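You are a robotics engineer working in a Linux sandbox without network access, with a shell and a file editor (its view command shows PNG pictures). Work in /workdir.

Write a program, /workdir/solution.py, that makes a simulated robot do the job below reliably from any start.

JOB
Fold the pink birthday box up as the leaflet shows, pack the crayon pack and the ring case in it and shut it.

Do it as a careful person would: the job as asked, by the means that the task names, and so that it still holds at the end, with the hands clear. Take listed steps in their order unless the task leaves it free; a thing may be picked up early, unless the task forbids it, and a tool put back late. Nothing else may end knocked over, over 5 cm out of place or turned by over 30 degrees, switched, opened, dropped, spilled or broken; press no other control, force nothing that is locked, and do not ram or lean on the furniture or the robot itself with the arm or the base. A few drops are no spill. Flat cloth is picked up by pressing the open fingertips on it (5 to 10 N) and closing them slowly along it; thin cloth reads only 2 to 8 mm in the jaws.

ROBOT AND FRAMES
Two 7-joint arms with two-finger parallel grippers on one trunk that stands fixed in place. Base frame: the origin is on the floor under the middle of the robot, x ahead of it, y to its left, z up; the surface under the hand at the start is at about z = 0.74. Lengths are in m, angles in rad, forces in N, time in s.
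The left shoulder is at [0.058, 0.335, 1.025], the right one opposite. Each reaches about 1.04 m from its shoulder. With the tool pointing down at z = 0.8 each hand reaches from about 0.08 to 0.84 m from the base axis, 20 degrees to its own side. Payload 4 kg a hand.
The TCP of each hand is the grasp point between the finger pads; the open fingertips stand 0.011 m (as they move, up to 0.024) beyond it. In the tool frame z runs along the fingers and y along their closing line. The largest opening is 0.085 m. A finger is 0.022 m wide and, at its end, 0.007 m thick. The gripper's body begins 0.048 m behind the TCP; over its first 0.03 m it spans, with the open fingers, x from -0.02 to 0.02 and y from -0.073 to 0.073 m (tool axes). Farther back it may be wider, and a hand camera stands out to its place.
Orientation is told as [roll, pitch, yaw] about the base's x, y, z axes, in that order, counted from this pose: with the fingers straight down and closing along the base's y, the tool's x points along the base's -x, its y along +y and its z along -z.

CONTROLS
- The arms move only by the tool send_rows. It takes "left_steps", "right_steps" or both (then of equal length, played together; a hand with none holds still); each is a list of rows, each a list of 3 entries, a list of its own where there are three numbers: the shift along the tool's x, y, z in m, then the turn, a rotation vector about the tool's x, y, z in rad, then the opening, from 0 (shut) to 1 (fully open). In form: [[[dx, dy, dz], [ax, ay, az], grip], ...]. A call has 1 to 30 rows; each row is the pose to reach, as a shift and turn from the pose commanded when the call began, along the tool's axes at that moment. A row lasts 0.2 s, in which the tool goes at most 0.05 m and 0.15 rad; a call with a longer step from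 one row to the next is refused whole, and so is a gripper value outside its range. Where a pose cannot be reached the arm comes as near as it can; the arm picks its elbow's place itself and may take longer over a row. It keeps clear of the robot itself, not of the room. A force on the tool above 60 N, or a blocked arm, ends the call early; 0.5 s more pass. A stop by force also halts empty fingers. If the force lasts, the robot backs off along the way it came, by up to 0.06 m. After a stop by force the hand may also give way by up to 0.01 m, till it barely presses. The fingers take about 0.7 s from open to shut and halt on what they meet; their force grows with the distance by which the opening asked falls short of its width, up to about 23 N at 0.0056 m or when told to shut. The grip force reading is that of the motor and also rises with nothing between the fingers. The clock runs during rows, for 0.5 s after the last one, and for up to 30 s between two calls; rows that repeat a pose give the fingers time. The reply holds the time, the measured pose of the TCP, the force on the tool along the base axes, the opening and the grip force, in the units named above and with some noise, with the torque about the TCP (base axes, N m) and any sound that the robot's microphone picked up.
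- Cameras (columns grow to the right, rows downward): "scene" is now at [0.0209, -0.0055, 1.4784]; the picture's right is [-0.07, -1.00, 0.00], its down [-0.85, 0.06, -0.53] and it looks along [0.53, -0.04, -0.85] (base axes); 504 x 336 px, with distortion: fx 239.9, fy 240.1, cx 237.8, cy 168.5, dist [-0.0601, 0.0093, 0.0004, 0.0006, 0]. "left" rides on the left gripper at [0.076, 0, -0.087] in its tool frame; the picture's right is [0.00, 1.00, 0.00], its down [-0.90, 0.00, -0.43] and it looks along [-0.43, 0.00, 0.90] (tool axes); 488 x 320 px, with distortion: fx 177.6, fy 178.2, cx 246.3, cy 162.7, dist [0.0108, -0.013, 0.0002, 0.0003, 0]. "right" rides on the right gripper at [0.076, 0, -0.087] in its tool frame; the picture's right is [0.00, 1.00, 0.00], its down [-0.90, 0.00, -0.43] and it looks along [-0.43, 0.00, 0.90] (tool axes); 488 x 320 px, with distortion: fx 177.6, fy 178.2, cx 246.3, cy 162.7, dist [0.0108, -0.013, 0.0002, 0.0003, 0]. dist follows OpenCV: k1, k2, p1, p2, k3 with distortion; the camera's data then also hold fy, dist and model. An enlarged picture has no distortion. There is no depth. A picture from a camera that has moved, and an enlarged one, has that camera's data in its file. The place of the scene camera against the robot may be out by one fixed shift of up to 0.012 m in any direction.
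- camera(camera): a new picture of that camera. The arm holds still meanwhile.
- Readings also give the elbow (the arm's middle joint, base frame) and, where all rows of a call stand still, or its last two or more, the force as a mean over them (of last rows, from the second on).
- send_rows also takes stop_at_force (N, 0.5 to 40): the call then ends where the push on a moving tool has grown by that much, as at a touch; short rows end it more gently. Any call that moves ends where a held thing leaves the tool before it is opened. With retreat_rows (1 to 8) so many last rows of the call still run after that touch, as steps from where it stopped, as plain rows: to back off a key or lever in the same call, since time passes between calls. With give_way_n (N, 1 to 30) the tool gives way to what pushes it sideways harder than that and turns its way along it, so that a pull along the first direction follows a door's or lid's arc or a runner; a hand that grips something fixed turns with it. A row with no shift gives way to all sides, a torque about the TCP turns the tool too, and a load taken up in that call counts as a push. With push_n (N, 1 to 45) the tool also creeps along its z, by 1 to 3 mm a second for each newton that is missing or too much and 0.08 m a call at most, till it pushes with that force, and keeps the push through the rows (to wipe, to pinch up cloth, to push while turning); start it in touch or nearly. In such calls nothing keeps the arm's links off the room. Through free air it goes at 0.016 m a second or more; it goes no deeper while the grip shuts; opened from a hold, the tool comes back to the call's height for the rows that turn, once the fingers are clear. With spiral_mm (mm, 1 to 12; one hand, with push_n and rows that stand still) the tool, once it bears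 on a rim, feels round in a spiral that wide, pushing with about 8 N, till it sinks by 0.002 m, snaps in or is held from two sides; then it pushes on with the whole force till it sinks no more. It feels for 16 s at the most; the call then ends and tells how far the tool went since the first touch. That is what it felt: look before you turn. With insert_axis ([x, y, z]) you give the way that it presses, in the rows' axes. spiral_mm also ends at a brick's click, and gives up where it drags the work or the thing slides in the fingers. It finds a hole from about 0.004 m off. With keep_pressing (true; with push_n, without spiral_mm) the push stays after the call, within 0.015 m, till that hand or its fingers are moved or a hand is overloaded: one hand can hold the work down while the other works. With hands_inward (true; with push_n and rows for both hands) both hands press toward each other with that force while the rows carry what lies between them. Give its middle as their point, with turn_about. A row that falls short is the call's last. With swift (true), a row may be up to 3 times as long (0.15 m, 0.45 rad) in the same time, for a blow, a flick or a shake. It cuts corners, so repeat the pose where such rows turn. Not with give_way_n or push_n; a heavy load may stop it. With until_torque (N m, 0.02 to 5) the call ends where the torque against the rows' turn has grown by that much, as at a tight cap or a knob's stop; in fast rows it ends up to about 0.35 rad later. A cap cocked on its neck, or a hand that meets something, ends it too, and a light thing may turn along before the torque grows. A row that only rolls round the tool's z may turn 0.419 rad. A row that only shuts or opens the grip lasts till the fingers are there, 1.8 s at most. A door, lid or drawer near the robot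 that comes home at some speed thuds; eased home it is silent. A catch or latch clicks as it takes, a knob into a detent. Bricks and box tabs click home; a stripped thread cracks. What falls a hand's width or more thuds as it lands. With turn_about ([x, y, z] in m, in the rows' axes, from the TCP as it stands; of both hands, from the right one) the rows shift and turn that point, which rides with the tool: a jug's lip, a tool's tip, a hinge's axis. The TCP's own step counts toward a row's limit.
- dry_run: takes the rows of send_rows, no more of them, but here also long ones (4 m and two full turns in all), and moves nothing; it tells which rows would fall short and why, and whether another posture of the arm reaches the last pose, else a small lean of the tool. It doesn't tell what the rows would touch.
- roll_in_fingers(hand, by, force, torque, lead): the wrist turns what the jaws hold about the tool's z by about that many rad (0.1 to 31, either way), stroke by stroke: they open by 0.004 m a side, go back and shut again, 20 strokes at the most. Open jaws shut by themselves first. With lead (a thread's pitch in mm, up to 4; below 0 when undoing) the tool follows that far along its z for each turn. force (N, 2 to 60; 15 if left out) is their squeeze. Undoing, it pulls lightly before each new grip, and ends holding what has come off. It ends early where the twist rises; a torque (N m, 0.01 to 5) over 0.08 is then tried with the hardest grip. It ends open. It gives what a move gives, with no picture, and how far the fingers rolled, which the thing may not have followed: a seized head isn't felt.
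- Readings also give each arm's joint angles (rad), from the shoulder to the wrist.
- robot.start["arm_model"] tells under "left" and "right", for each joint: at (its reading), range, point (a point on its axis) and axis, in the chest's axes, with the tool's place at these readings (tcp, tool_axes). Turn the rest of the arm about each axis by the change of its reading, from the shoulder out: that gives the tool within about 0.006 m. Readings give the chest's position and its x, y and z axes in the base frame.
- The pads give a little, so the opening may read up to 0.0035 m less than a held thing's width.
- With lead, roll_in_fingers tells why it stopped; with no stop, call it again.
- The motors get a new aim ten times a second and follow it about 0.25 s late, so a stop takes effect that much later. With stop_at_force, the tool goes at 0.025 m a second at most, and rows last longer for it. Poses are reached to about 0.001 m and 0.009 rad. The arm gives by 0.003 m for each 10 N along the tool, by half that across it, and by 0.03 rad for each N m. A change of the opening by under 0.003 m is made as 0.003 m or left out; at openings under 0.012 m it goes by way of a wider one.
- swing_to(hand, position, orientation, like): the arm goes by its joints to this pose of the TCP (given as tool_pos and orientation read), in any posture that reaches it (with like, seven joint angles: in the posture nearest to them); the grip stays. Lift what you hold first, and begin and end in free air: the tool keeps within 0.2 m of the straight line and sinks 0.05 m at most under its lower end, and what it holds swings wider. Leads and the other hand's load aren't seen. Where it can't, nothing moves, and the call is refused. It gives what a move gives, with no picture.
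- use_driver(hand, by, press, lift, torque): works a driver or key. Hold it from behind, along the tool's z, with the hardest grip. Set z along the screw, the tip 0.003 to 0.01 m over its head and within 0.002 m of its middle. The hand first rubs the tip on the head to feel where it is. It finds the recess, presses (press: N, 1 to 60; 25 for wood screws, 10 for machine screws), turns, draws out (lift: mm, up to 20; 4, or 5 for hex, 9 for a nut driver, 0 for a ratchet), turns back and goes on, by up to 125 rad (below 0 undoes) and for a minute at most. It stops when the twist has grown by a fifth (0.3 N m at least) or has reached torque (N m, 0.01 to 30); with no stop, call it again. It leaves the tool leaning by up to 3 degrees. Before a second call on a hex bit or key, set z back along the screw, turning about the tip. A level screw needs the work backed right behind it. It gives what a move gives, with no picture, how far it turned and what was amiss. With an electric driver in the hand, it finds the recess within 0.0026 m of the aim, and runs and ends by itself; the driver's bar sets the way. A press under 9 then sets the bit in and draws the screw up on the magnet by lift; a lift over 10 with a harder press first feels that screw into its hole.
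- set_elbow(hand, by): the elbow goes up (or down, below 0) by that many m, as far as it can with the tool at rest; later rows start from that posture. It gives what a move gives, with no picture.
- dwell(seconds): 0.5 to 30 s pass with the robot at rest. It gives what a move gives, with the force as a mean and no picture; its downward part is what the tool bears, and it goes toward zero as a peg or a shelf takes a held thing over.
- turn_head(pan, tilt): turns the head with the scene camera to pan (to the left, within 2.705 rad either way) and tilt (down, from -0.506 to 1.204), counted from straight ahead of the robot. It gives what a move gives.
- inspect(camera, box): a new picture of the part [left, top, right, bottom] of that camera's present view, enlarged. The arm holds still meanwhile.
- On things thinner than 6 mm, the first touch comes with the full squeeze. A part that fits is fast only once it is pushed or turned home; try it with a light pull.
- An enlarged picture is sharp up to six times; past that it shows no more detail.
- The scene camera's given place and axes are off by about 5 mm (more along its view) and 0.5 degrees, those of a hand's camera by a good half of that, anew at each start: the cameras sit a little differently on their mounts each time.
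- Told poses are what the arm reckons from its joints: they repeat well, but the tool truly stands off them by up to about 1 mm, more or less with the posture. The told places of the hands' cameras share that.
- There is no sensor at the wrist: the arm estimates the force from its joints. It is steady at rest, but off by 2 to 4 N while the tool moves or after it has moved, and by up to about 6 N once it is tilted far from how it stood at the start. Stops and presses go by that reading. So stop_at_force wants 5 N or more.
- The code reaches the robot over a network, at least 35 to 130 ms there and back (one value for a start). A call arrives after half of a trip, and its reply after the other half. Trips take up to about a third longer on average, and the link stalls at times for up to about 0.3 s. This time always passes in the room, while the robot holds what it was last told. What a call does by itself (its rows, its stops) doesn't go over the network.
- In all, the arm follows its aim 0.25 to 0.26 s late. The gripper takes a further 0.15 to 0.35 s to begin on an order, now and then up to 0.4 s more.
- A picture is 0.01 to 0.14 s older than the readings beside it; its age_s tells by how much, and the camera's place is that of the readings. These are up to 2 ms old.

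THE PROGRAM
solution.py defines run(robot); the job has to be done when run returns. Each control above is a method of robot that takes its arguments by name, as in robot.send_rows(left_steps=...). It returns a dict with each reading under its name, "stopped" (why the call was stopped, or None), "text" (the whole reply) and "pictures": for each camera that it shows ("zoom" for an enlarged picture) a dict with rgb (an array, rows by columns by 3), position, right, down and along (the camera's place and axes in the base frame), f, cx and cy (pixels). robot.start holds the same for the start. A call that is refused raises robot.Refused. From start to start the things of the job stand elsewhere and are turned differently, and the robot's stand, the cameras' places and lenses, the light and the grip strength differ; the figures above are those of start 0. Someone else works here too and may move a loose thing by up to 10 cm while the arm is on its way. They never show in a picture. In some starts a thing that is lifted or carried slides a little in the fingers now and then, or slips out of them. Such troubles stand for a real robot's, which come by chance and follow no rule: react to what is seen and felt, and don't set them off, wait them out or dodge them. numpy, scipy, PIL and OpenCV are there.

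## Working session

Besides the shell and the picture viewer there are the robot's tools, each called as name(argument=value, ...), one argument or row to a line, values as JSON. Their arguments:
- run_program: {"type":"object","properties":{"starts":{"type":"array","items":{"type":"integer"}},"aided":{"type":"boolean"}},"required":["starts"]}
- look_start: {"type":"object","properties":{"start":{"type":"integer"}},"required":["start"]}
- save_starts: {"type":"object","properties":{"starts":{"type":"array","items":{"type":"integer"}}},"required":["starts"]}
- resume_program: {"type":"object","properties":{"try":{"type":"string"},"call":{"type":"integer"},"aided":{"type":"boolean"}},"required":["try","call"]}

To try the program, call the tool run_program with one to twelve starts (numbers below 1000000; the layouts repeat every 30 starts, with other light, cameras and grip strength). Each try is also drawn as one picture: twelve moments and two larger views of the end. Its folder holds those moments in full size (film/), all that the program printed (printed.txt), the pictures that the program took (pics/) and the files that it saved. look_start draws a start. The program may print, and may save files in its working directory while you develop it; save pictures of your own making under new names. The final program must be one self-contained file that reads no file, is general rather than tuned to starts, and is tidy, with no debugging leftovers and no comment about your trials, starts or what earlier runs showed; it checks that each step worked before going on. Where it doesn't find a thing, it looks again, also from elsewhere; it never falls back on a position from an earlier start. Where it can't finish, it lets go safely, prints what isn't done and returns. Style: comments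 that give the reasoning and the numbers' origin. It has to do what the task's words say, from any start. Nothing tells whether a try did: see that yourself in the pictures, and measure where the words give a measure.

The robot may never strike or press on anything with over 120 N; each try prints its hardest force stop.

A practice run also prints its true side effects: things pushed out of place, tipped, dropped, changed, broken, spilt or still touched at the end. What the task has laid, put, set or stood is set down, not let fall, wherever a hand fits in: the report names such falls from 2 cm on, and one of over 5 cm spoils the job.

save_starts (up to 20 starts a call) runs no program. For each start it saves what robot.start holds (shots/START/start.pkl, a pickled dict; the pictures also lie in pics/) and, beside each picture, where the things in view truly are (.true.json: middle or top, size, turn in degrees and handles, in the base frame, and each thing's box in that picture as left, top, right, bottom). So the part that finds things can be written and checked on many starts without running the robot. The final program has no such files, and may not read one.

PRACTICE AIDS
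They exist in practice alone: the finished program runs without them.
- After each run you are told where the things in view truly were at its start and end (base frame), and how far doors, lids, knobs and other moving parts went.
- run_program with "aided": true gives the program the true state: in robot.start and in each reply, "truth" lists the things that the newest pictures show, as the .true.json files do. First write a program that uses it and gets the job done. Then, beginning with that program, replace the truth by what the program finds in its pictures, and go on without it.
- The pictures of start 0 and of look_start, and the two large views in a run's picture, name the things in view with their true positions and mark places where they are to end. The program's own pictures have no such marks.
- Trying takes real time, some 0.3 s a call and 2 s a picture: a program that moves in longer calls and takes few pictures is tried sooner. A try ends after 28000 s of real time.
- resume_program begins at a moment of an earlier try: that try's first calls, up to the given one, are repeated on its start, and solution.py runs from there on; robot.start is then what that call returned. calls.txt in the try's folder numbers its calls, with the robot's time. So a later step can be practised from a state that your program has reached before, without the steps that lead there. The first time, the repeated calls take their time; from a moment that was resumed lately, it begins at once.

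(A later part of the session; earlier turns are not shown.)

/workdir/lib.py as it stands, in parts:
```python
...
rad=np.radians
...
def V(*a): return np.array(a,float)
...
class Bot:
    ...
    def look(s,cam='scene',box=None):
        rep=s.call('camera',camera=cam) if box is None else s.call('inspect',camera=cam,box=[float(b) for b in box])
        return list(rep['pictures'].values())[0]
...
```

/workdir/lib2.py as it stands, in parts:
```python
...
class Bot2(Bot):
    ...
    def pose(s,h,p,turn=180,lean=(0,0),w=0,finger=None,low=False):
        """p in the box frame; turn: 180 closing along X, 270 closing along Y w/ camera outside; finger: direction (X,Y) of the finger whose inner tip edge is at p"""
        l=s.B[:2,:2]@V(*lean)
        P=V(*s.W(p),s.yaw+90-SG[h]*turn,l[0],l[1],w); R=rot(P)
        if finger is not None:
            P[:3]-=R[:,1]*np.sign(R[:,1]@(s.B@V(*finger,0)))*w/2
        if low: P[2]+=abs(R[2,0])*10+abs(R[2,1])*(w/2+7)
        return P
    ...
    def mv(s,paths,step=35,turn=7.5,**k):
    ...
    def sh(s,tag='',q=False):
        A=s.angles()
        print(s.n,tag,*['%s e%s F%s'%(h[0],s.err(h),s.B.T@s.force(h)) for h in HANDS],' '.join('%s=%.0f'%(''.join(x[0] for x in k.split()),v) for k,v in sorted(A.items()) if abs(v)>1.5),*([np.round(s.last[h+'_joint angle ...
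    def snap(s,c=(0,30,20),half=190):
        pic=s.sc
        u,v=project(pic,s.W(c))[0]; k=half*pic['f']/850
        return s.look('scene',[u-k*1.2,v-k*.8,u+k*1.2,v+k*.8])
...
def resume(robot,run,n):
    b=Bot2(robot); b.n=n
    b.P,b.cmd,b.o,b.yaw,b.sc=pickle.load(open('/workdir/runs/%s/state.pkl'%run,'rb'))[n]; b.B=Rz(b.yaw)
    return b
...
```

```bash
cd /workdir && ls && cat lib.py && cat lib2.py
```

```text
e1.py
e2.py
e3.py
e4.py
e5.py
e6.py
e7.py
e8.py
e9.py
front.py
geo.py
kin.py
lib.py
lib2.py
mk.sh
mont.py
pics
post.py
rect.py
runs
shots
solution.py
start0
top.py
v
import numpy as np, cv2, pickle
from scipy.spatial.transform import Rotation as Rot
np.set_printoptions(precision=1,suppress=True,linewidth=200)
R0=np.diag([-1.,1,-1])
rad=np.radians
def Rx(a): return Rot.from_rotvec([rad(a),0,0]).as_matrix()
def Ry(a): return Rot.from_rotvec([0,rad(a),0]).as_matrix()
def Rz(a): return Rot.from_rotvec([0,0,rad(a)]).as_matrix()
def V(*a): return np.array(a,float)
def ext(w):
    "fingertip beyond TCP (mm) at opening w (mm)"
    return 11+np.sqrt(57.5**2-(37-(85.2-w)/2)**2)-44
class Bot:
    "all in mm; poses (p,R,w) of the TCP in base frame"
    def __init__(s,robot):
        s.r=robot; s.last=robot.start; s.cmd={}; s.T={}; s.n=0
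        for h in ('left','right'):
            p,R=s.meas(h); s.cmd[h]=(p,R,min(85.,s.last[h+'_width']*1000))
        s.take(robot.start)
    def take(s,rep):
        if 'left_tool_pos' in rep: s.last=rep
        for t in rep.get('truth',[]) or []: s.T[t['name'].replace('pink birthday box','').strip() or 'box']=dict(t,n=s.n)
        return rep
    def call(s,name,**k):
        s.n+=1
        return s.take(getattr(s.r,name)(**k))
    def meas(s,h):
        return V(*s.last[h+'_tool_pos'])*1000, Rot.from_euler('xyz',s.last[h+'_orientation']).as_matrix()@R0
    def force(s,h): return V(*s.last[h+'_contact_force'])
    def sync(s,h):
        p,R=s.meas(h); s.cmd[h]=(p,R,s.cmd[h][2])
    def rows(s,h,path):
        p0,Rc,_=s.cmd[h]
        return [[list(Rc.T@(p-p0)/1000),list(Rot.from_matrix(Rc.T@R).as_rotvec()),float(np.clip(w/85,0,1))] for p,R,w in path]
    def play(s,left=None,right=None,**k):
        import re
        P={h:list(p) for h,p in (('left',left),('right',right)) if p}
        tries=0
        while True:
            n=max(len(p) for p in P.values())
            if n==0: return rep
            for p in P.values(): p+= [p[-1]]*(n-len(p))
            rep=s.call('send_rows',**{h+'_steps':s.rows(h,p[:30]) for h,p in P.items()},**k)
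            if rep['stopped']:
                print('STOP',s.n,rep['stopped'][:90])
                for h in ('left','right'):
                    if h not in P: P[h]=[s.cmd[h]]*n
                    s.sync(h)
                tries+=1
                if 'held thing' not in rep['stopped'] or tries>12:
                    if 'stop_at_force' in k: return rep
                    raise RuntimeError(rep['stopped'])
                i=int(re.search(r'row (\d+)',rep['stopped']).group(1))-1
                lead={h:s.line(s.cmd[h],P[h][i],8) for h in P}; m=max(len(x) for x in lead.values())
                P={h:lead[h]+[lead[h][-1]]*(m-len(lead[h]))+P[h][i+1:] for h in P}
            else:
                for h,p in P.items(): s.cmd[h]=p[:30][-1]
                P={h:p[30:] for h,p in P.items()}
    def line(s,a,b,step=40,turn=0.13):
        rv=Rot.from_matrix(a[1].T@b[1]).as_rotvec()
        n=int(max(1,np.ceil(np.linalg.norm(b[0]-a[0])/step),np.ceil(np.linalg.norm(rv)/turn)))
        return [(a[0]+(b[0]-a[0])*t,a[1]@Rot.from_rotvec(rv*t).as_matrix(),a[2]+(b[2]-a[2])*t) for t in np.arange(1,n+1)/n]
    def path(s,h,poses,step=40,turn=0.13):
        out=[];a=s.cmd[h]
        for b in poses:
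            out+=s.line(a,b,step,turn); a=b
        return out
    def go(s,left=None,right=None,step=40,turn=0.13,**k):
        return s.play(left and s.path('left',left,step,turn),right and s.path('right',right,step,turn),**k)
    def look(s,cam='scene',box=None):
        rep=s.call('camera',camera=cam) if box is None else s.call('inspect',camera=cam,box=[float(b) for b in box])
        return list(rep['pictures'].values())[0]
    def frame(s):
        T=s.T; b=T['box']
        d=V(0,0,0)
        for n in ['side','front ear','back ear','lid wing']:
            if 'left '+n in T and 'right '+n in T and T['left '+n]['n']==b['n']==T['right '+n]['n'] and n=='side':
                d+=V(*T['right '+n]['pivot'])-T['left '+n]['pivot']
        a=np.degrees(np.arctan2(d[1],d[0])) if d.any() else b['yaw']
        a=b['yaw']+np.clip((a-b['yaw']+180)%360-180,-.5,.5)
        s.o=V(b['centre'][0]*1000,b['centre'][1]*1000,740); s.B=Rz(a); s.yaw=a
    def W(s,p): return s.o+s.B@V(*p)
    def tip(s,p,R,w,off=(0,0,0)):
        "pose with the point off (tool frame, from the middle of the fingertips) at p, both in the box frame"
        Rw=s.B@R
        return (s.W(p)-Rw@(V(*off)+V(0,0,ext(w))),Rw,w)
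    def where(s,h,off=(0,0,0)):
        p,R=s.meas(h); w=s.last[h+'_width']*1000
        return s.B.T@(p+R@(V(*off)+V(0,0,ext(w)))-s.o)
    def angles(s):
        return {k:t['now'] for k,t in s.T.items() if 'now' in t and t['n']==s.n and abs(t['now'])>0.4}
    def show(s,tag=''):
        print(s.n,tag,'t=%.0f'%s.last['t'],*['%s tip %s F %s w %.1f'%(h[0],s.where(h),s.B.T@s.force(h),s.last[h+'_width']*1000) for h in ('left','right')],s.angles())
def ori(yaw=0,lean=0,toward=0):
    """box-frame orientation; yaw 0: camera side (tool x) toward the box's front (-Y), closing along X.
    lean: the wrist is moved by that many degrees toward the direction `toward` (deg, 0=+X, 90=+Y)"""
    ax=V(-np.sin(rad(toward)),np.cos(rad(toward)),0)
    return Rot.from_rotvec(ax*rad(lean)).as_matrix()@Rz(yaw+90)@R0
def project(pic,P):
    d=np.atleast_2d(P)-V(*pic['position'])*1000
    z=d@pic['along']; x=d@pic['right']/z; y=d@pic['down']/z
    if pic.get('dist') is not None:
        k1,k2,p1,p2,k3=pic['dist']; r2=x*x+y*y; f=1+k1*r2+k2*r2*r2+k3*r2**3
        x,y=x*f+2*p1*x*y+p2*(r2+2*x*x),y*f+p1*(r2+2*y*y)+2*p2*x*y
    return np.stack([x*pic['f']+pic['cx'],y*pic.get('fy',pic['f'])+pic['cy']],-1)
HANDS=('left','right'); SG={'left':-1,'right':1}; OTHER={'left':'right','right':'left'}
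def rot(P):
    return Rot.from_rotvec(rad(V(-P[5],P[4],0))).as_matrix()@Rz(P[3])@R0
def tcp(P):
    R=rot(P); return (P[:3]-R[:,2]*ext(P[6]),R,P[6])
class Bot2(Bot):
    "P = [tip x,y,z, yaw, lean x, lean y, opening] in the base frame"
    def home(s,h,q=None):
        P=V(430,-SG[h]*230,915,-SG[h]*180,0,0,s.cmd[h][2])
        p,R,w=tcp(P)
        s.call('swing_to',hand=h,position=list(p/1000),orientation=list(Rot.from_matrix(R@R0.T).as_euler('xyz')),like=[-0.43,0.66,-0.95,1.64,0.62,1.1,-0.8])
        if not hasattr(s,'P'): s.P={}
        s.P[h]=P; s.cmd[h]=(p,R,w)
    def pose(s,h,p,turn=180,lean=(0,0),w=0,finger=None,low=False):
        """p in the box frame; turn: 180 closing along X, 270 closing along Y w/ camera outside; finger: direction (X,Y) of the finger whose inner tip edge is at p"""
        l=s.B[:2,:2]@V(*lean)
        P=V(*s.W(p),s.yaw+90-SG[h]*turn,l[0],l[1],w); R=rot(P)
        if finger is not None:
            P[:3]-=R[:,1]*np.sign(R[:,1]@(s.B@V(*finger,0)))*w/2
        if low: P[2]+=abs(R[2,0])*10+abs(R[2,1])*(w/2+7)
        return P
    def seg(s,a,b,step,turn):
        n=int(max(1,np.ceil(np.linalg.norm(tcp(a)[0]-tcp(b)[0])/step*1.05),np.ceil(np.linalg.norm(b[:3]-a[:3])/step),np.ceil(np.linalg.norm(b[3:6]-a[3:6])/turn),np.ceil(abs(b[6]-a[6])/20)))
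        return [a+(b-a)*t for t in np.arange(1,n+1)/n]
    def mv(s,paths,step=35,turn=7.5,**k):
        rows={}
        for h,L in paths.items():
            a=s.P[h]; rows[h]=[]
            for b in L:
                rows[h]+=[tcp(P) for P in s.seg(a,b,step,turn)]; a=b
            s.P[h]=a
        rep=s.play(**rows,**k)
        s.save()
        for kk,v in rep.items():
            if kk not in KNOWN and 'stopped' not in kk and 'allow a turn' not in kk and 'mean' not in kk: print('  !',s.n,kk,v)
        return rep
    def save(s):
        if not hasattr(s,'log'): s.log={}
        sc={k:v for k,v in s.sc.items() if k!='rgb'} if hasattr(s,'sc') else None
        s.log[s.n]=(dict(s.P),dict(s.cmd),s.o,s.yaw,sc); pickle.dump(s.log,open('state.pkl','wb'))
    def err(s,h):
        p,R=s.meas(h); w=s.last[h+'_width']*1000
        return s.B.T@(p+R[:,2]*ext(w)-s.P[h][:3])
    def sh(s,tag='',q=False):
        A=s.angles()
        print(s.n,tag,*['%s e%s F%s'%(h[0],s.err(h),s.B.T@s.force(h)) for h in HANDS],' '.join('%s=%.0f'%(''.join(x[0] for x in k.split()),v) for k,v in sorted(A.items()) if abs(v)>1.5),*([np.round(s.last[h+'_joint angles'],1) for h in HANDS] if q else []))
    def snap(s,c=(0,30,20),half=190):
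        pic=s.sc
        u,v=project(pic,s.W(c))[0]; k=half*pic['f']/850
        return s.look('scene',[u-k*1.2,v-k*.8,u+k*1.2,v+k*.8])
    def up(s,h,z=120):
        P=s.P[h].copy(); P[2]=max(P[2],740+z); return P
    def letgo(s,h):
        P=s.P[h].copy(); P[6]+=4; return [P,dz(P,4),dz(P,100)]
KNOWN={'stopped','text','t','chest position','chest axes','head pan, tilt','truth','pictures'}|{h+'_'+k for h in HANDS for k in('tool_pos','orientation','contact_force','torque','width','gripper_force','joint angles','elbow')}
def dz(P,z): P=P.copy(); P[2]+=z; return P
def drag(b,to,yaw):
    h='right'; b.frame()
    P=b.pose(h,[0,40,3],180,w=84)
    b.mv({h:[dz(P,80),dz(P,10)]}); b.mv({h:[dz(P,-10)]},step=5); b.sh('press')
    Q=P.copy(); Q[:2]=V(*to)+(Rz(yaw)@V(0,40,0))[:2]; Q[3]+=yaw-b.yaw
    b.mv({h:[dz(Q,-10)]},step=8,turn=3); b.sh('dragged',1)
    b.mv({h:[dz(Q,100)]}); b.home(h)
    b.sc=b.look('scene'); b.frame(); print('box',b.o,b.yaw)
def park(b,h,turn=180,w=30): return b.pose(h,[SG[h]*140,0,110],turn,w=w)
def hold(b,h,p,w=50,lean=20,depth=10,back=0):
    P=b.pose(h,[p[0],p[1],3],270,(SG[h]*lean,back),w,low=True)
    return [dz(P,90),dz(P,10)],[dz(P,-depth)]
def resume(robot,run,n):
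    b=Bot2(robot); b.n=n
    b.P,b.cmd,b.o,b.yaw,b.sc=pickle.load(open('/workdir/runs/%s/state.pkl'%run,'rb'))[n]; b.B=Rz(b.yaw)
    return b
def fold_flap(b,h,hinge,out,length,end,turn,holdpose,bite=6.0,wait=4,lean1=20,back_to=75,inset=11):
    out=V(*out); o=OTHER[h]
    def at(a,r,lean,w,n=0.,z0=0.):
        a=rad(a); d=r*np.cos(a)+n*np.sin(a); z=z0+r*np.sin(a)+n*(1-np.cos(a))
        return b.pose(h,[*(V(*hinge)+out*d),z],turn,out*lean,w,finger=out)
    A=at(0,length+7,3.5,85,z0=-1.2)
    if holdpose:
        b.mv({o:holdpose[0],h:[dz(A,90),dz(A,12)]}); b.mv({o:holdpose[1],h:[A,A]},step=7)
    else:
        b.mv({h:[dz(A,90),dz(A,12),dz(A,6),A,A]})
    b.mv({h:[at(0,length-bite,3.5,85,z0=-1.2)]},step=5); b.sh('bite')
    L=[at(a,length-bite,3.5,85) for a in (2,5,9,14,20,27,35,43)]
    b.mv({h:L},step=8); b.sh('lift')
    L=[at(a,np.interp(a,[43,90],[length-bite,length-inset]),np.interp(a,[60,130],[3.5,lean1]),np.interp(a,[65,100],[85,30]),np.interp(a,[45,90],[0,1.5])) for a in list(np.arange(52,end,9))+[end]]
    b.mv({h:L+[L[-1]]*int(wait*5)},step=12); b.sh('bent')
    back=[at(a,length-inset,lean1,30,1.5) for a in np.arange(end-20,back_to+5,-20)]+[at(back_to,length-inset+2,lean1,30,1.5)]
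    b.mv({h:back+[dz(back[-1],30)]},step=20); b.sh('rel')
def fold_side(b,h):
    s=SG[h]
    fold_flap(b,h,[s*81.5,0],[s,0],51.3,158,180,hold(b,OTHER[h],[-s*35,0]))
def fold_ear(b,h,e,end=160,fine=False):
    s=SG[h]; L=[]
    def at(a,r=38,gap=0):
        a=rad(a); d=V(-s*np.sin(a),e*np.cos(a)); n=V(s*np.cos(a),e*np.sin(a))
        k=1.5+gap+max(11*abs(n[1])+7*abs(n[0]),7.5*abs(n[1])+13*abs(n[0]))
        return b.pose(h,[*(V(s*82.5,e*63.2)+d*r+n*k),17],180,(0,0),0)
    b.mv({h:[b.up(h,70),dz(at(0,gap=35),53),at(0,gap=35)]})
    if fine:
        for a in range(0,end,20):
            b.mv({h:[at(a-10),at(a)] if a else [at(a)]},step=10); b.sh(a); print('    ',b.T['box']['centre'],b.T['box']['yaw'])
    b.mv({h:[at(a) for a in ([] if fine else list(range(0,end,12)))+[end]*15]},step=12); b.sh('ear')
    b.mv({h:[at(a) for a in range(end-20,85,-20)]+[at(78),dz(at(78),53)]},step=20); b.sh('rel')
def free(b,*hs):
    for h in hs or HANDS:
        p,R=b.meas(h)
        if np.linalg.norm(p-b.cmd[h][0])>1.5:
            print('resync',h,p-b.cmd[h][0]); b.cmd[h]=(p,b.cmd[h][1],b.cmd[h][2])
def square(b):
    at=lambda h,x,z: b.pose(h,[SG[h]*x,0,z],270,(SG[h]*4,0),0)
    b.mv({h:[b.up(h,100),at(h,122,100),at(h,122,38)] for h in HANDS})
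    b.mv({h:[at(h,93,38)]*6 for h in HANDS},step=8); b.sh('squeezed')
    b.mv({h:[at(h,110,38),at(h,115,100)] for h in HANDS},step=15); b.sh('square')
```

```bash
cd /workdir && cat front.py && cat e9.py && cat mk.sh && ls runs && cat kin.py && cat rect.py
```

```text
def chain(t1,t2,r,n=0.,share=.5):
    "Y,z of the point at r along the inner wall and n off its outer face side"
    d=lambda a:V(-np.cos(rad(a)),np.sin(rad(a)))
    a=t1+t2
    return V(-66.5,1.5)+51.1*d(t1)+6.8*d(t1+t2*share)+r*d(a)+n*V(-np.sin(rad(a)),-np.cos(rad(a)))
def front1(b,h='right',X=6):
    o=OTHER[h]; out=V(0,-1); hp=hold(b,o,[SG[o]*0,44],w=0,lean=20,depth=14,back=12)
    def yz(y,z,w=85,lean=3.5): return b.pose(h,[X,y,z],270,out*lean,w,finger=out)
    def at(t1,t2,r,w=85,n=1.5,lean=3.5,z0=0,share=.5):
        y,z=chain(t1,t2,r,n,share)
        return yz(y,z+z0,w,lean)
    A=at(0,0,48.6+7,z0=-1.2)
    b.mv({o:hp[0],h:[dz(A,90),dz(A,12)]}); b.mv({o:hp[1],h:[A,A]},step=7)
    b.mv({h:[at(0,0,42.6,z0=-1.2)]},step=5); b.sh('bite')
    b.mv({h:[at(0,a,42.6) for a in (2,5,9,14,20,27,35,43)]+[yz(-147,35),yz(-137,37),yz(-126,36)]},step=8); b.sh('up')
    b.mv({h:[yz(-126,26,w,0) for w in np.linspace(85,8,14)]+[yz(-123.5,26,0,0)]*4},step=8); b.sh('pinch'); print(b.last[h+'_width'])
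    b.mv({h:[at(a,90-a,20,0,0,0,share=.2) for a in range(10,91,10)]+[yz(-63,79,0,0)]},step=10); b.sh('raised')
    b.call('dwell',seconds=3); b.sh('held')
    P=b.P[h].copy(); P[6]=12
    b.mv({h:[P]*3+[at(90,5,24,w,lean=0,share=.2) for w in (20,28,36,44)]+[at(90,20,30,44,lean=0,share=.2)]},step=10); b.sh('open')
    for t in (45,65,85,100,115):
        r=b.mv({h:[at(90,u,30,44,lean=0,share=.2) for u in (t-8,t)]},step=8); b.sh(t)
        if b.force(h)[2]>25: break
    b.call('dwell',seconds=3); b.sh('held')
    b.snap()
    b.mv({h:[at(*t,30,44,lean=0,share=.2) for t in ((90,90),(80,70),(60,60),(40,50))]},step=15); b.sh('rel')
def front2(b,h='right',X=6):
    def two(L,w,lean):
        return b.pose(h,[X,*L],270,(0,-lean),w,finger=(0,1))
    def outer(p,w,lean):
        return two(V(*p)-7*V(np.cos(rad(lean)),np.sin(rad(lean))),w,lean)
    w=36; l=20
    b.mv({h:[b.up(h,115),outer((-125,115),w,l),outer((-125,72),w,l)]}); b.sh('behind',1)
    for t in ((50,65,26),(70,70,26),(85,80,26),(90,90,30)):
        b.mv({h:[outer(chain(*t,1.5,.2),w,l)]},step=10); b.sh(t)
    b.snap()
    for tot,w,l in ((180,32,15),(195,32,12),(210,31,8),(225,28,4),(240,22,0),(255,16,0),(268,10,0),(270,0,0)):
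        L=chain(90,tot-90,26,1.5)
        if w==0: L=V(-63.1,L[1])
        r=b.mv({h:[two(L,w,l)]*3},step=10); b.sh(tot); print('   w',b.last[h+'_width'],[v for k,v in r.items() if 'sound' in k])
        if b.force(h)[2]>35: break
    b.snap()
    P=b.P[h].copy(); P[6]=25
    b.mv({h:[P]*3+[dz(P,80)]},step=15); b.sh('rel'); b.snap()
def run(robot):
    b=resume(robot,'023_start21',77); b.snap(); b.frame(); print(b.o,b.yaw)
    h='right'; o='left'
    T=lambda z: b.pose(o,[-60,-62,z],270,(-30,0),0,low=True)
    P=b.P[h].copy()
    r=b.mv({o:[T(45)]},step=4); b.sh('press'); print(b.last[h+'_gripper_force'])
    for w,z in ((6,0),(9.3,0),(9.3,6),(0,10),(0,16)):
        P[6]=w; r=b.mv({h:[dz(P,-z)]*3},step=4); b.sh((w,z)); print(b.last[h+'_width'],b.last[h+'_gripper_force'])
        if 'heard' in r: break
    P[6]=0
    b.mv({o:[T(100)],h:[dz(P,-3)]}); b.sh('off')
    Q=b.P[h].copy(); Q[:3]+=b.B@V(0,-110,0)
    b.mv({h:[Q],o:[park(b,o,270,0)]},step=15); b.sh('pulled',1)
    Q[6]=50; b.mv({h:[Q]*4+[dz(Q,80),park(b,h,180)]}); b.sc=b.look('scene'); b.frame(); print(b.o,b.yaw)
    for h in ('right','left'):
        s=SG[h]; o=OTHER[h]
        fold_flap(b,h,[s*77,193],[s,0],43,172,180,hold(b,o,[-s*30,190],w=0),back_to=85)
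        up=lambda h,turn: b.pose(h,[SG[h]*110,190,120],turn,w=0)
        b.mv({o:[dz(b.P[o],100),up(o,180 if h=='right' else 270)],h:[b.up(h,100),up(h,270)]}); b.frame(); print(b.o,b.yaw)
    fold_flap(b,'right',[25,240.5],[0,1],42.5,182,270,hold(b,'left',[-35,165],w=0),back_to=90)
    b.mv({h:[b.up(h,120),b.pose(h,[SG[h]*150,100,140],270,w=0)] for h in HANDS}); b.frame(); print(b.o,b.yaw)
    b.snap((0,100,20)); b.sh('',1)
#!/bin/bash
cat lib.py "$@" > solution.py
003_start13
004_start26
005_start26
006_start26
007_start26
008_start26
009_start26
010_start26
011_start26
012_start21
013_start21
014_start21
015_start21
016_start21
017_start21
018_start21
019_start21
020_start21
021_start21
022_start21
023_start21
024_start21
025_start21
026_start21
from lib import *
S0=pickle.load(open('shots/0/start.pkl','rb'))
AM=S0['arm_model']; CH=V(0,0,1024.8)
def fk(h,q):
    m=AM[h]; R=np.eye(3); t=np.zeros(3); pts=[];axs=[]
    for a,p,q0,qi in zip(m['axis'],m['point'],m['at'],q):
        a=V(*a);a/=np.linalg.norm(a);p=V(*p)*1000+CH
        pts.append(R@p+t); axs.append(R@a)
        Ri=Rot.from_rotvec(a*(qi-q0)).as_matrix()
        t=t+R@(p-Ri@p); R=R@Ri
    return R@(V(*m['tcp'])*1000+CH)+t, R@np.array(m['tool_axes']).T, np.array(pts), np.array(axs)
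def ik(h,p,R,q,n=60):
    q=np.array(q,float)
    for i in range(n):
        pp,RR,pts,axs=fk(h,q)
        e=np.r_[(p-pp)/1000,Rot.from_matrix(R@RR.T).as_rotvec()*.3]
        if np.abs(e).max()<1e-5: break
        J=np.vstack([np.cross(axs,pp-pts).T/1000,axs.T*.3])
        e*=min(1,.05/np.abs(e).max())
        q+=J.T@np.linalg.solve(J@J.T+1e-5*np.eye(6),e)
    return q,np.abs(e).max()
if __name__=='__main__':
    np.set_printoptions(precision=2)
    Q={h:np.array([pickle.load(open(f'shots/{s}/start.pkl','rb'))[h+'_joint angles'] for s in range(30)]) for h in('left','right')}
    P={h:np.array([pickle.load(open(f'shots/{s}/start.pkl','rb'))[h+'_tool_pos'] for s in range(30)]) for h in('left','right')}
    for h in Q: print(h,Q[h].min(0),Q[h].max(0),P[h].min(0),P[h].max(0))
    C=np.array([pickle.load(open(f'shots/{s}/start.pkl','rb'))['chest position'] for s in range(30)]);print(C.min(0),C.max(0))
    C=np.array([pickle.load(open(f'shots/{s}/start.pkl','rb'))['head pan, tilt'] for s in range(30)]);print(C.min(0),C.max(0))
    C=np.array([pickle.load(open(f'shots/{s}/start.pkl','rb'))['pictures']['scene']['f'] for s in range(30)]);print(C.min(0),C.max(0))
    C=np.array([pickle.load(open(f'shots/{s}/start.pkl','rb'))['pictures']['scene']['position'] for s in range(30)]);print(C.min(0),C.max(0))
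    C=np.array([pickle.load(open(f'shots/{s}/start.pkl','rb'))['pictures']['left']['f'] for s in range(30)]);print(C.min(0),C.max(0))
    print({pickle.load(open(f'shots/{s}/start.pkl','rb'))['pictures'][c]['rgb'].shape for s in range(30) for c in ('left','scene')})
    np.set_printoptions(precision=3)
    for s in range(0,30,3):
        d=pickle.load(open(f'shots/{s}/start.pkl','rb')); R=Rot.from_euler('xyz',d['left_orientation']).as_matrix()@R0; pic=d['pictures']['left']
        print(R.T@(pic['position']-d['left_tool_pos']),R.T@pic['along'],pic.get('model'),pic.get('dist'),d['pictures']['scene'].get('model'))
    print(fk('left',[0.136, 1.063, -0.806, 1.4, 0.822, 1.031, 2.131])[0])
from lib import *
import json
from PIL import Image
def load(f):
    d=json.load(open(f+'.json')); d['rgb']=np.array(Image.open(f+'.png').convert('RGB'))
    for k in('right','down','along','position'): d[k]=np.array(d[k])
    return d
def rectify(pic,o,yaw,x0,x1,y0,y1,z=3,s=4,grid=True):
    X,Y=np.meshgrid(np.arange(x0,x1,1/s),np.arange(y1,y0,-1/s))
    P=np.stack([X.ravel(),Y.ravel(),np.full(X.size,z)],1)@Rz(yaw).T+o
    uv=project(pic,P).reshape(*X.shape,2).astype(np.float32)
    im=cv2.remap(pic['rgb'],uv[...,0],uv[...,1],cv2.INTER_CUBIC)
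    if grid:
        g=im.copy()
        for x in range(int(np.ceil(x0/10))*10,x1,10):
            cv2.line(g,(int((x-x0)*s),0),(int((x-x0)*s),im.shape[0]),(0,0,255) if x%50==0 else (0,120,0),1)
            if x%20==0: cv2.putText(im,str(x),(int((x-x0)*s),12),0,.4,(255,255,0))
        for y in range(int(np.ceil(y0/10))*10,y1,10):
            cv2.line(g,(0,int((y1-y)*s)),(im.shape[1],int((y1-y)*s)),(0,0,255) if y%50==0 else (0,120,0),1)
            if y%20==0: cv2.putText(im,str(y),(0,int((y1-y)*s)),0,.4,(255,255,0))
        im=cv2.addWeighted(im,.75,g,.25,0)
    return im
if __name__=='__main__':
    o=V(537.2,13.3,740)
    a=rectify(load('runs/004_start26/pics/003_zoom'),o,-95.1,-150,150,-190,10,s=5)
    Image.fromarray(a).save('v/r1.png')
    a=rectify(load('runs/003_start13/pics/011_zoom'),V(477,-67,740),-71.2,-150,150,20,300,s=5)
    Image.fromarray(a).save('v/r2.png')
```

```bash
cd /workdir && cat runs/026_start21/printed.txt && cat runs/026_start21/calls.txt | tail -40 && ls runs/026_start21/pics | tail
```

```text
[447.  15. 740.] -79.03480331486207
79 press l e[ 0.5  0.7 11.2] F[-3.6 -3.9 33.7] r e[-0.3  0.7  1.5] F[1.4 1.5 4.7] fw=90 iw=120 lbe=89 lfe=90 ls=88 rbe=91 rfe=90 rs=88 wt=59
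33.7
80 (6, 0) l e[0.6 1.7 9.6] F[-3.3 -2.3 28.6] r e[ 0.1  1.1 -0.4] F[1.2 2.3 1.7] fw=90 iw=102 lbe=89 lfe=90 ls=89 rbe=91 rfe=90 rs=89 wt=78
0.0096 10.1
  ! 81 heard click, click
81 (9.3, 0) l e[0.7 2.  9.1] F[-2.  -2.3 26.9] r e[ 0.1  0.9 -0.6] F[0.9 1.9 0.3] fw=90 iw=100 lbe=89 lfe=90 ls=89 rbe=91 rfe=90 rs=89 wt=80
0.0096 2.9
82 off l e[ 0.3  0.3 -0.7] F[-0.5 -0.5  0.7] r e[-0.   0.9  1.5] F[0.4 1.4 6.8] fw=90 iw=101 lbe=89 lfe=90 ls=89 rbe=91 rfe=90 rs=89 wt=80
83 pulled l e[ 0.2  0.3 -0.1] F[-0.1 -1.1  0.3] r e[-0.5  2.7  1.7] F[0.6 3.8 6.8] fw=90 iw=101 lbe=89 lfe=90 ls=89 rbe=91 rfe=90 rs=89 wt=80 [ 0.4  0.4 -0.1  1.9  0.1  0.8 -2.3] [ 0.9  0.6 -0.1  2.1  0.1  0.5 -2.4]
[340.  -6. 740.] -79.5
88 bite l e[0.4 0.4 9.3] F[-5.1 -5.1 20.7] r e[5.4 0.3 1. ] F[6.2 0.1 3.6] iw=101 lbe=89 lfe=90 ls=89 rbe=91 rfe=90 rs=89
89 lift l e[0.4 0.4 9.3] F[-5.2 -5.  20.6] r e[ 6.6  0.4 -0.4] F[7.8 0.6 1.5] iw=101 lbe=89 lfe=90 ls=89 rbe=91 rfe=90 rlw=36 rs=89
91 bent l e[0.5 0.5 9.3] F[-5.  -4.8 20.4] r e[-0.6  0.3  1.4] F[ 0.5 -1.5  4.7] iw=101 lbe=89 lfe=90 ls=89 rbe=91 rfe=90 rlw=170 rs=89
92 rel l e[0.5 0.6 9.3] F[-4.9 -4.8 20.4] r e[0.3 0.8 0.4] F[ 0.4 -0.1 -0.2] iw=101 lbe=89 lfe=90 ls=89 rbe=91 rlw=99 rs=89 wt=78
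[340.  -6. 740.] -79.5
96 bite l e[-4.7 -0.1  0.4] F[-7.3 -2.4  6.3] r e[0.  0.6 9.5] F[ 3.3 -6.1 17.7] iw=101 lbe=89 ls=89 rbe=91 rfe=90 rlw=99 rs=89 wt=78
97 lift l e[-6.8  0.6 -1.6] F[-9.1 -0.3  2.4] r e[0.2 0.9 9.4] F[ 3.5 -5.9 17.4] iw=101 lbe=89 lfe=90 llw=34 ls=89 rbe=91 rfe=90 rlw=99 rs=89
99 bent l e[ 0.9 -0.2  0.9] F[ 0.2 -0.3  5. ] r e[0.2 1.  9.4] F[ 3.3 -5.6 17.3] iw=101 lbe=89 lfe=90 llw=171 ls=89 rbe=91 rfe=90 rlw=99 rs=89
100 rel l e[-0.1 -0.4 -0.8] F[-0.1 -1.5 -0.1] r e[0.2 1.1 9.4] F[ 3.2 -5.6 17.4] iw=101 lbe=89 llw=100 ls=89 rbe=91 rfe=90 rlw=99 rs=89 wt=78
[341.  -6. 740.] -79.72666935837071
104 bite l e[1.3 0.  9.6] F[-3.4 -6.  20.8] r e[1.7 5.1 1.6] F[ 0.4  9.5 -0.6] iw=101 lbe=89 lfe=90 llw=100 ls=89 rbe=91 rlw=99 rs=89 wt=78
105 lift l e[ 1.5 -0.1  9.6] F[-2.8 -5.9 20.7] r e[2.4 4.  2.2] F[0.7 6.8 0.7] iw=101 lbe=89 lfe=90 llw=100 ls=89 lf=41 rbe=91 rlw=99 rs=89 wt=78
107 bent l e[1.5 0.1 9.6] F[-2.5 -5.5 20.5] r e[-0.1  0.6  1.5] F[-0.  -1.2  3.6] iw=101 lbe=89 lfe=90 llw=100 ls=89 lf=24 rbe=91 rlw=99 rs=89 wt=78
108 rel l e[1.5 0.1 9.6] F[-2.5 -5.5 20.4] r e[-0.3  0.3  0.8] F[ 0.4 -0.7 -1.3] iw=101 lbe=89 lfe=90 llw=100 ls=89 lf=24 rbe=91 rlw=99 rs=89 wt=78
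[339.  -4. 740.] -80.47997813422586
110  l e[ 0.4  0.6 -0.7] F[ 0.1 -1.3  1.8] r e[ 0.1  0.7 -1.2] F[-0.9 -0.6 -0.5] iw=101 lbe=89 lfe=90 llw=100 ls=89 rbe=91 rfe=90 rlw=99 rs=89 wt=78 [ 0.3  0.4 -0.2  1.9  0.1  0.9 -2.3] [ 0.4  0.5 -0.1  1.7  0.1  0.9 -1.9]
71 173.9 s send_rows
72 175.2 s send_rows
73 176.3 s send_rows
74 178.2 s send_rows
75 179.9 s send_rows
76 179.9 s inspect
77 183.5 s send_rows
78 183.5 s inspect
79 185.1 s send_rows
80 186.2 s send_rows
81 187.9 s send_rows
82 189.3 s send_rows
83 191.5 s send_rows
84 196.1 s send_rows
85 196.1 s camera
86 198.1 s send_rows
87 199.2 s send_rows
88 200.4 s send_rows
89 202.5 s send_rows
90 209.1 s send_rows
91 210.6 s send_rows
92 212.7 s send_rows
93 216.5 s send_rows
94 218.6 s send_rows
95 219.8 s send_rows
96 220.9 s send_rows
97 223.1 s send_rows
98 229.6 s send_rows
99 231.2 s send_rows
100 233.1 s send_rows
101 237.0 s send_rows
102 239.1 s send_rows
103 240.3 s send_rows
104 241.4 s send_rows
105 243.6 s send_rows
106 250.1 s send_rows
107 251.9 s send_rows
108 253.8 s send_rows
109 257.3 s send_rows
110 257.4 s inspect
104_zoom.json
104_zoom.png
112_scene.json
112_scene.png
141_zoom.json
141_zoom.png
```

View /workdir/runs/026_start21/film.png

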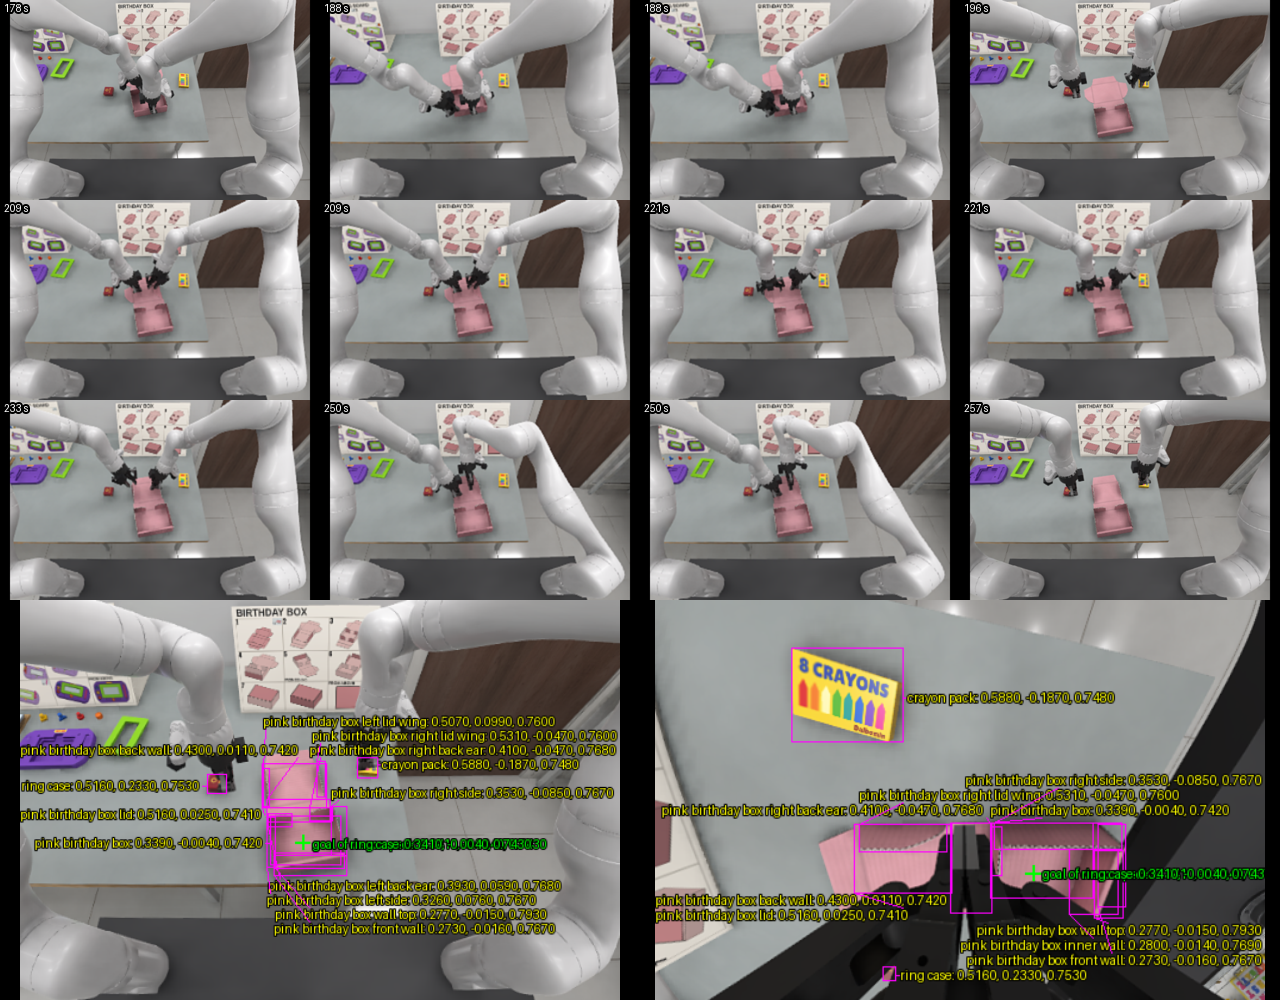

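View /workdir/start0/pics/000_scene.png

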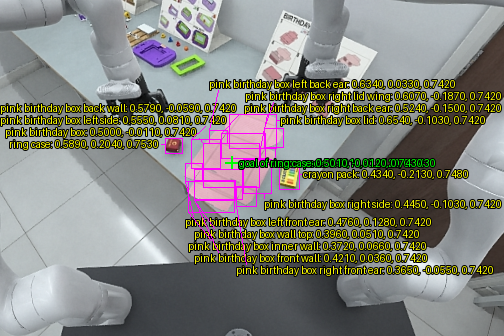

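```bash
cd /workdir && cat > e9.py <<'EOF'
def run(robot):
    b=resume(robot,'026_start21',105); b.snap((0,240,20),90); print(b.o,b.yaw, b.T['box']['centre'],b.T['box']['yaw'])
    for k in ('lid flap','lid','back wall'):
        print(k,b.T.get(k))
    h='right'; hinge=V(25,240.5); out=V(0,1); turn=270; length=42.5; bite=6; inset=11; lean1=20
    def at(a,r,lean,w,n=0.,z0=0.):
        a=rad(a); d=r*np.cos(a)+n*np.sin(a); z=z0+r*np.sin(a)+n*(1-np.cos(a))
        return b.pose(h,[*(V(*hinge)+out*d),z],turn,out*lean,w,finger=out)
    for a in (52,61,70,79,88,97):
        b.mv({h:[at(a,np.interp(a,[43,90],[length-bite,length-inset]),np.interp(a,[60,130],[3.5,lean1]),np.interp(a,[65,100],[85,30]),np.interp(a,[45,90],[0,1.5]))]},step=12); b.sh(a,1); print(b.last['right_width'])
        b.look('right')
EOF
./mk.sh lib2.py front.py e9.py
```

```text
(no output)
```

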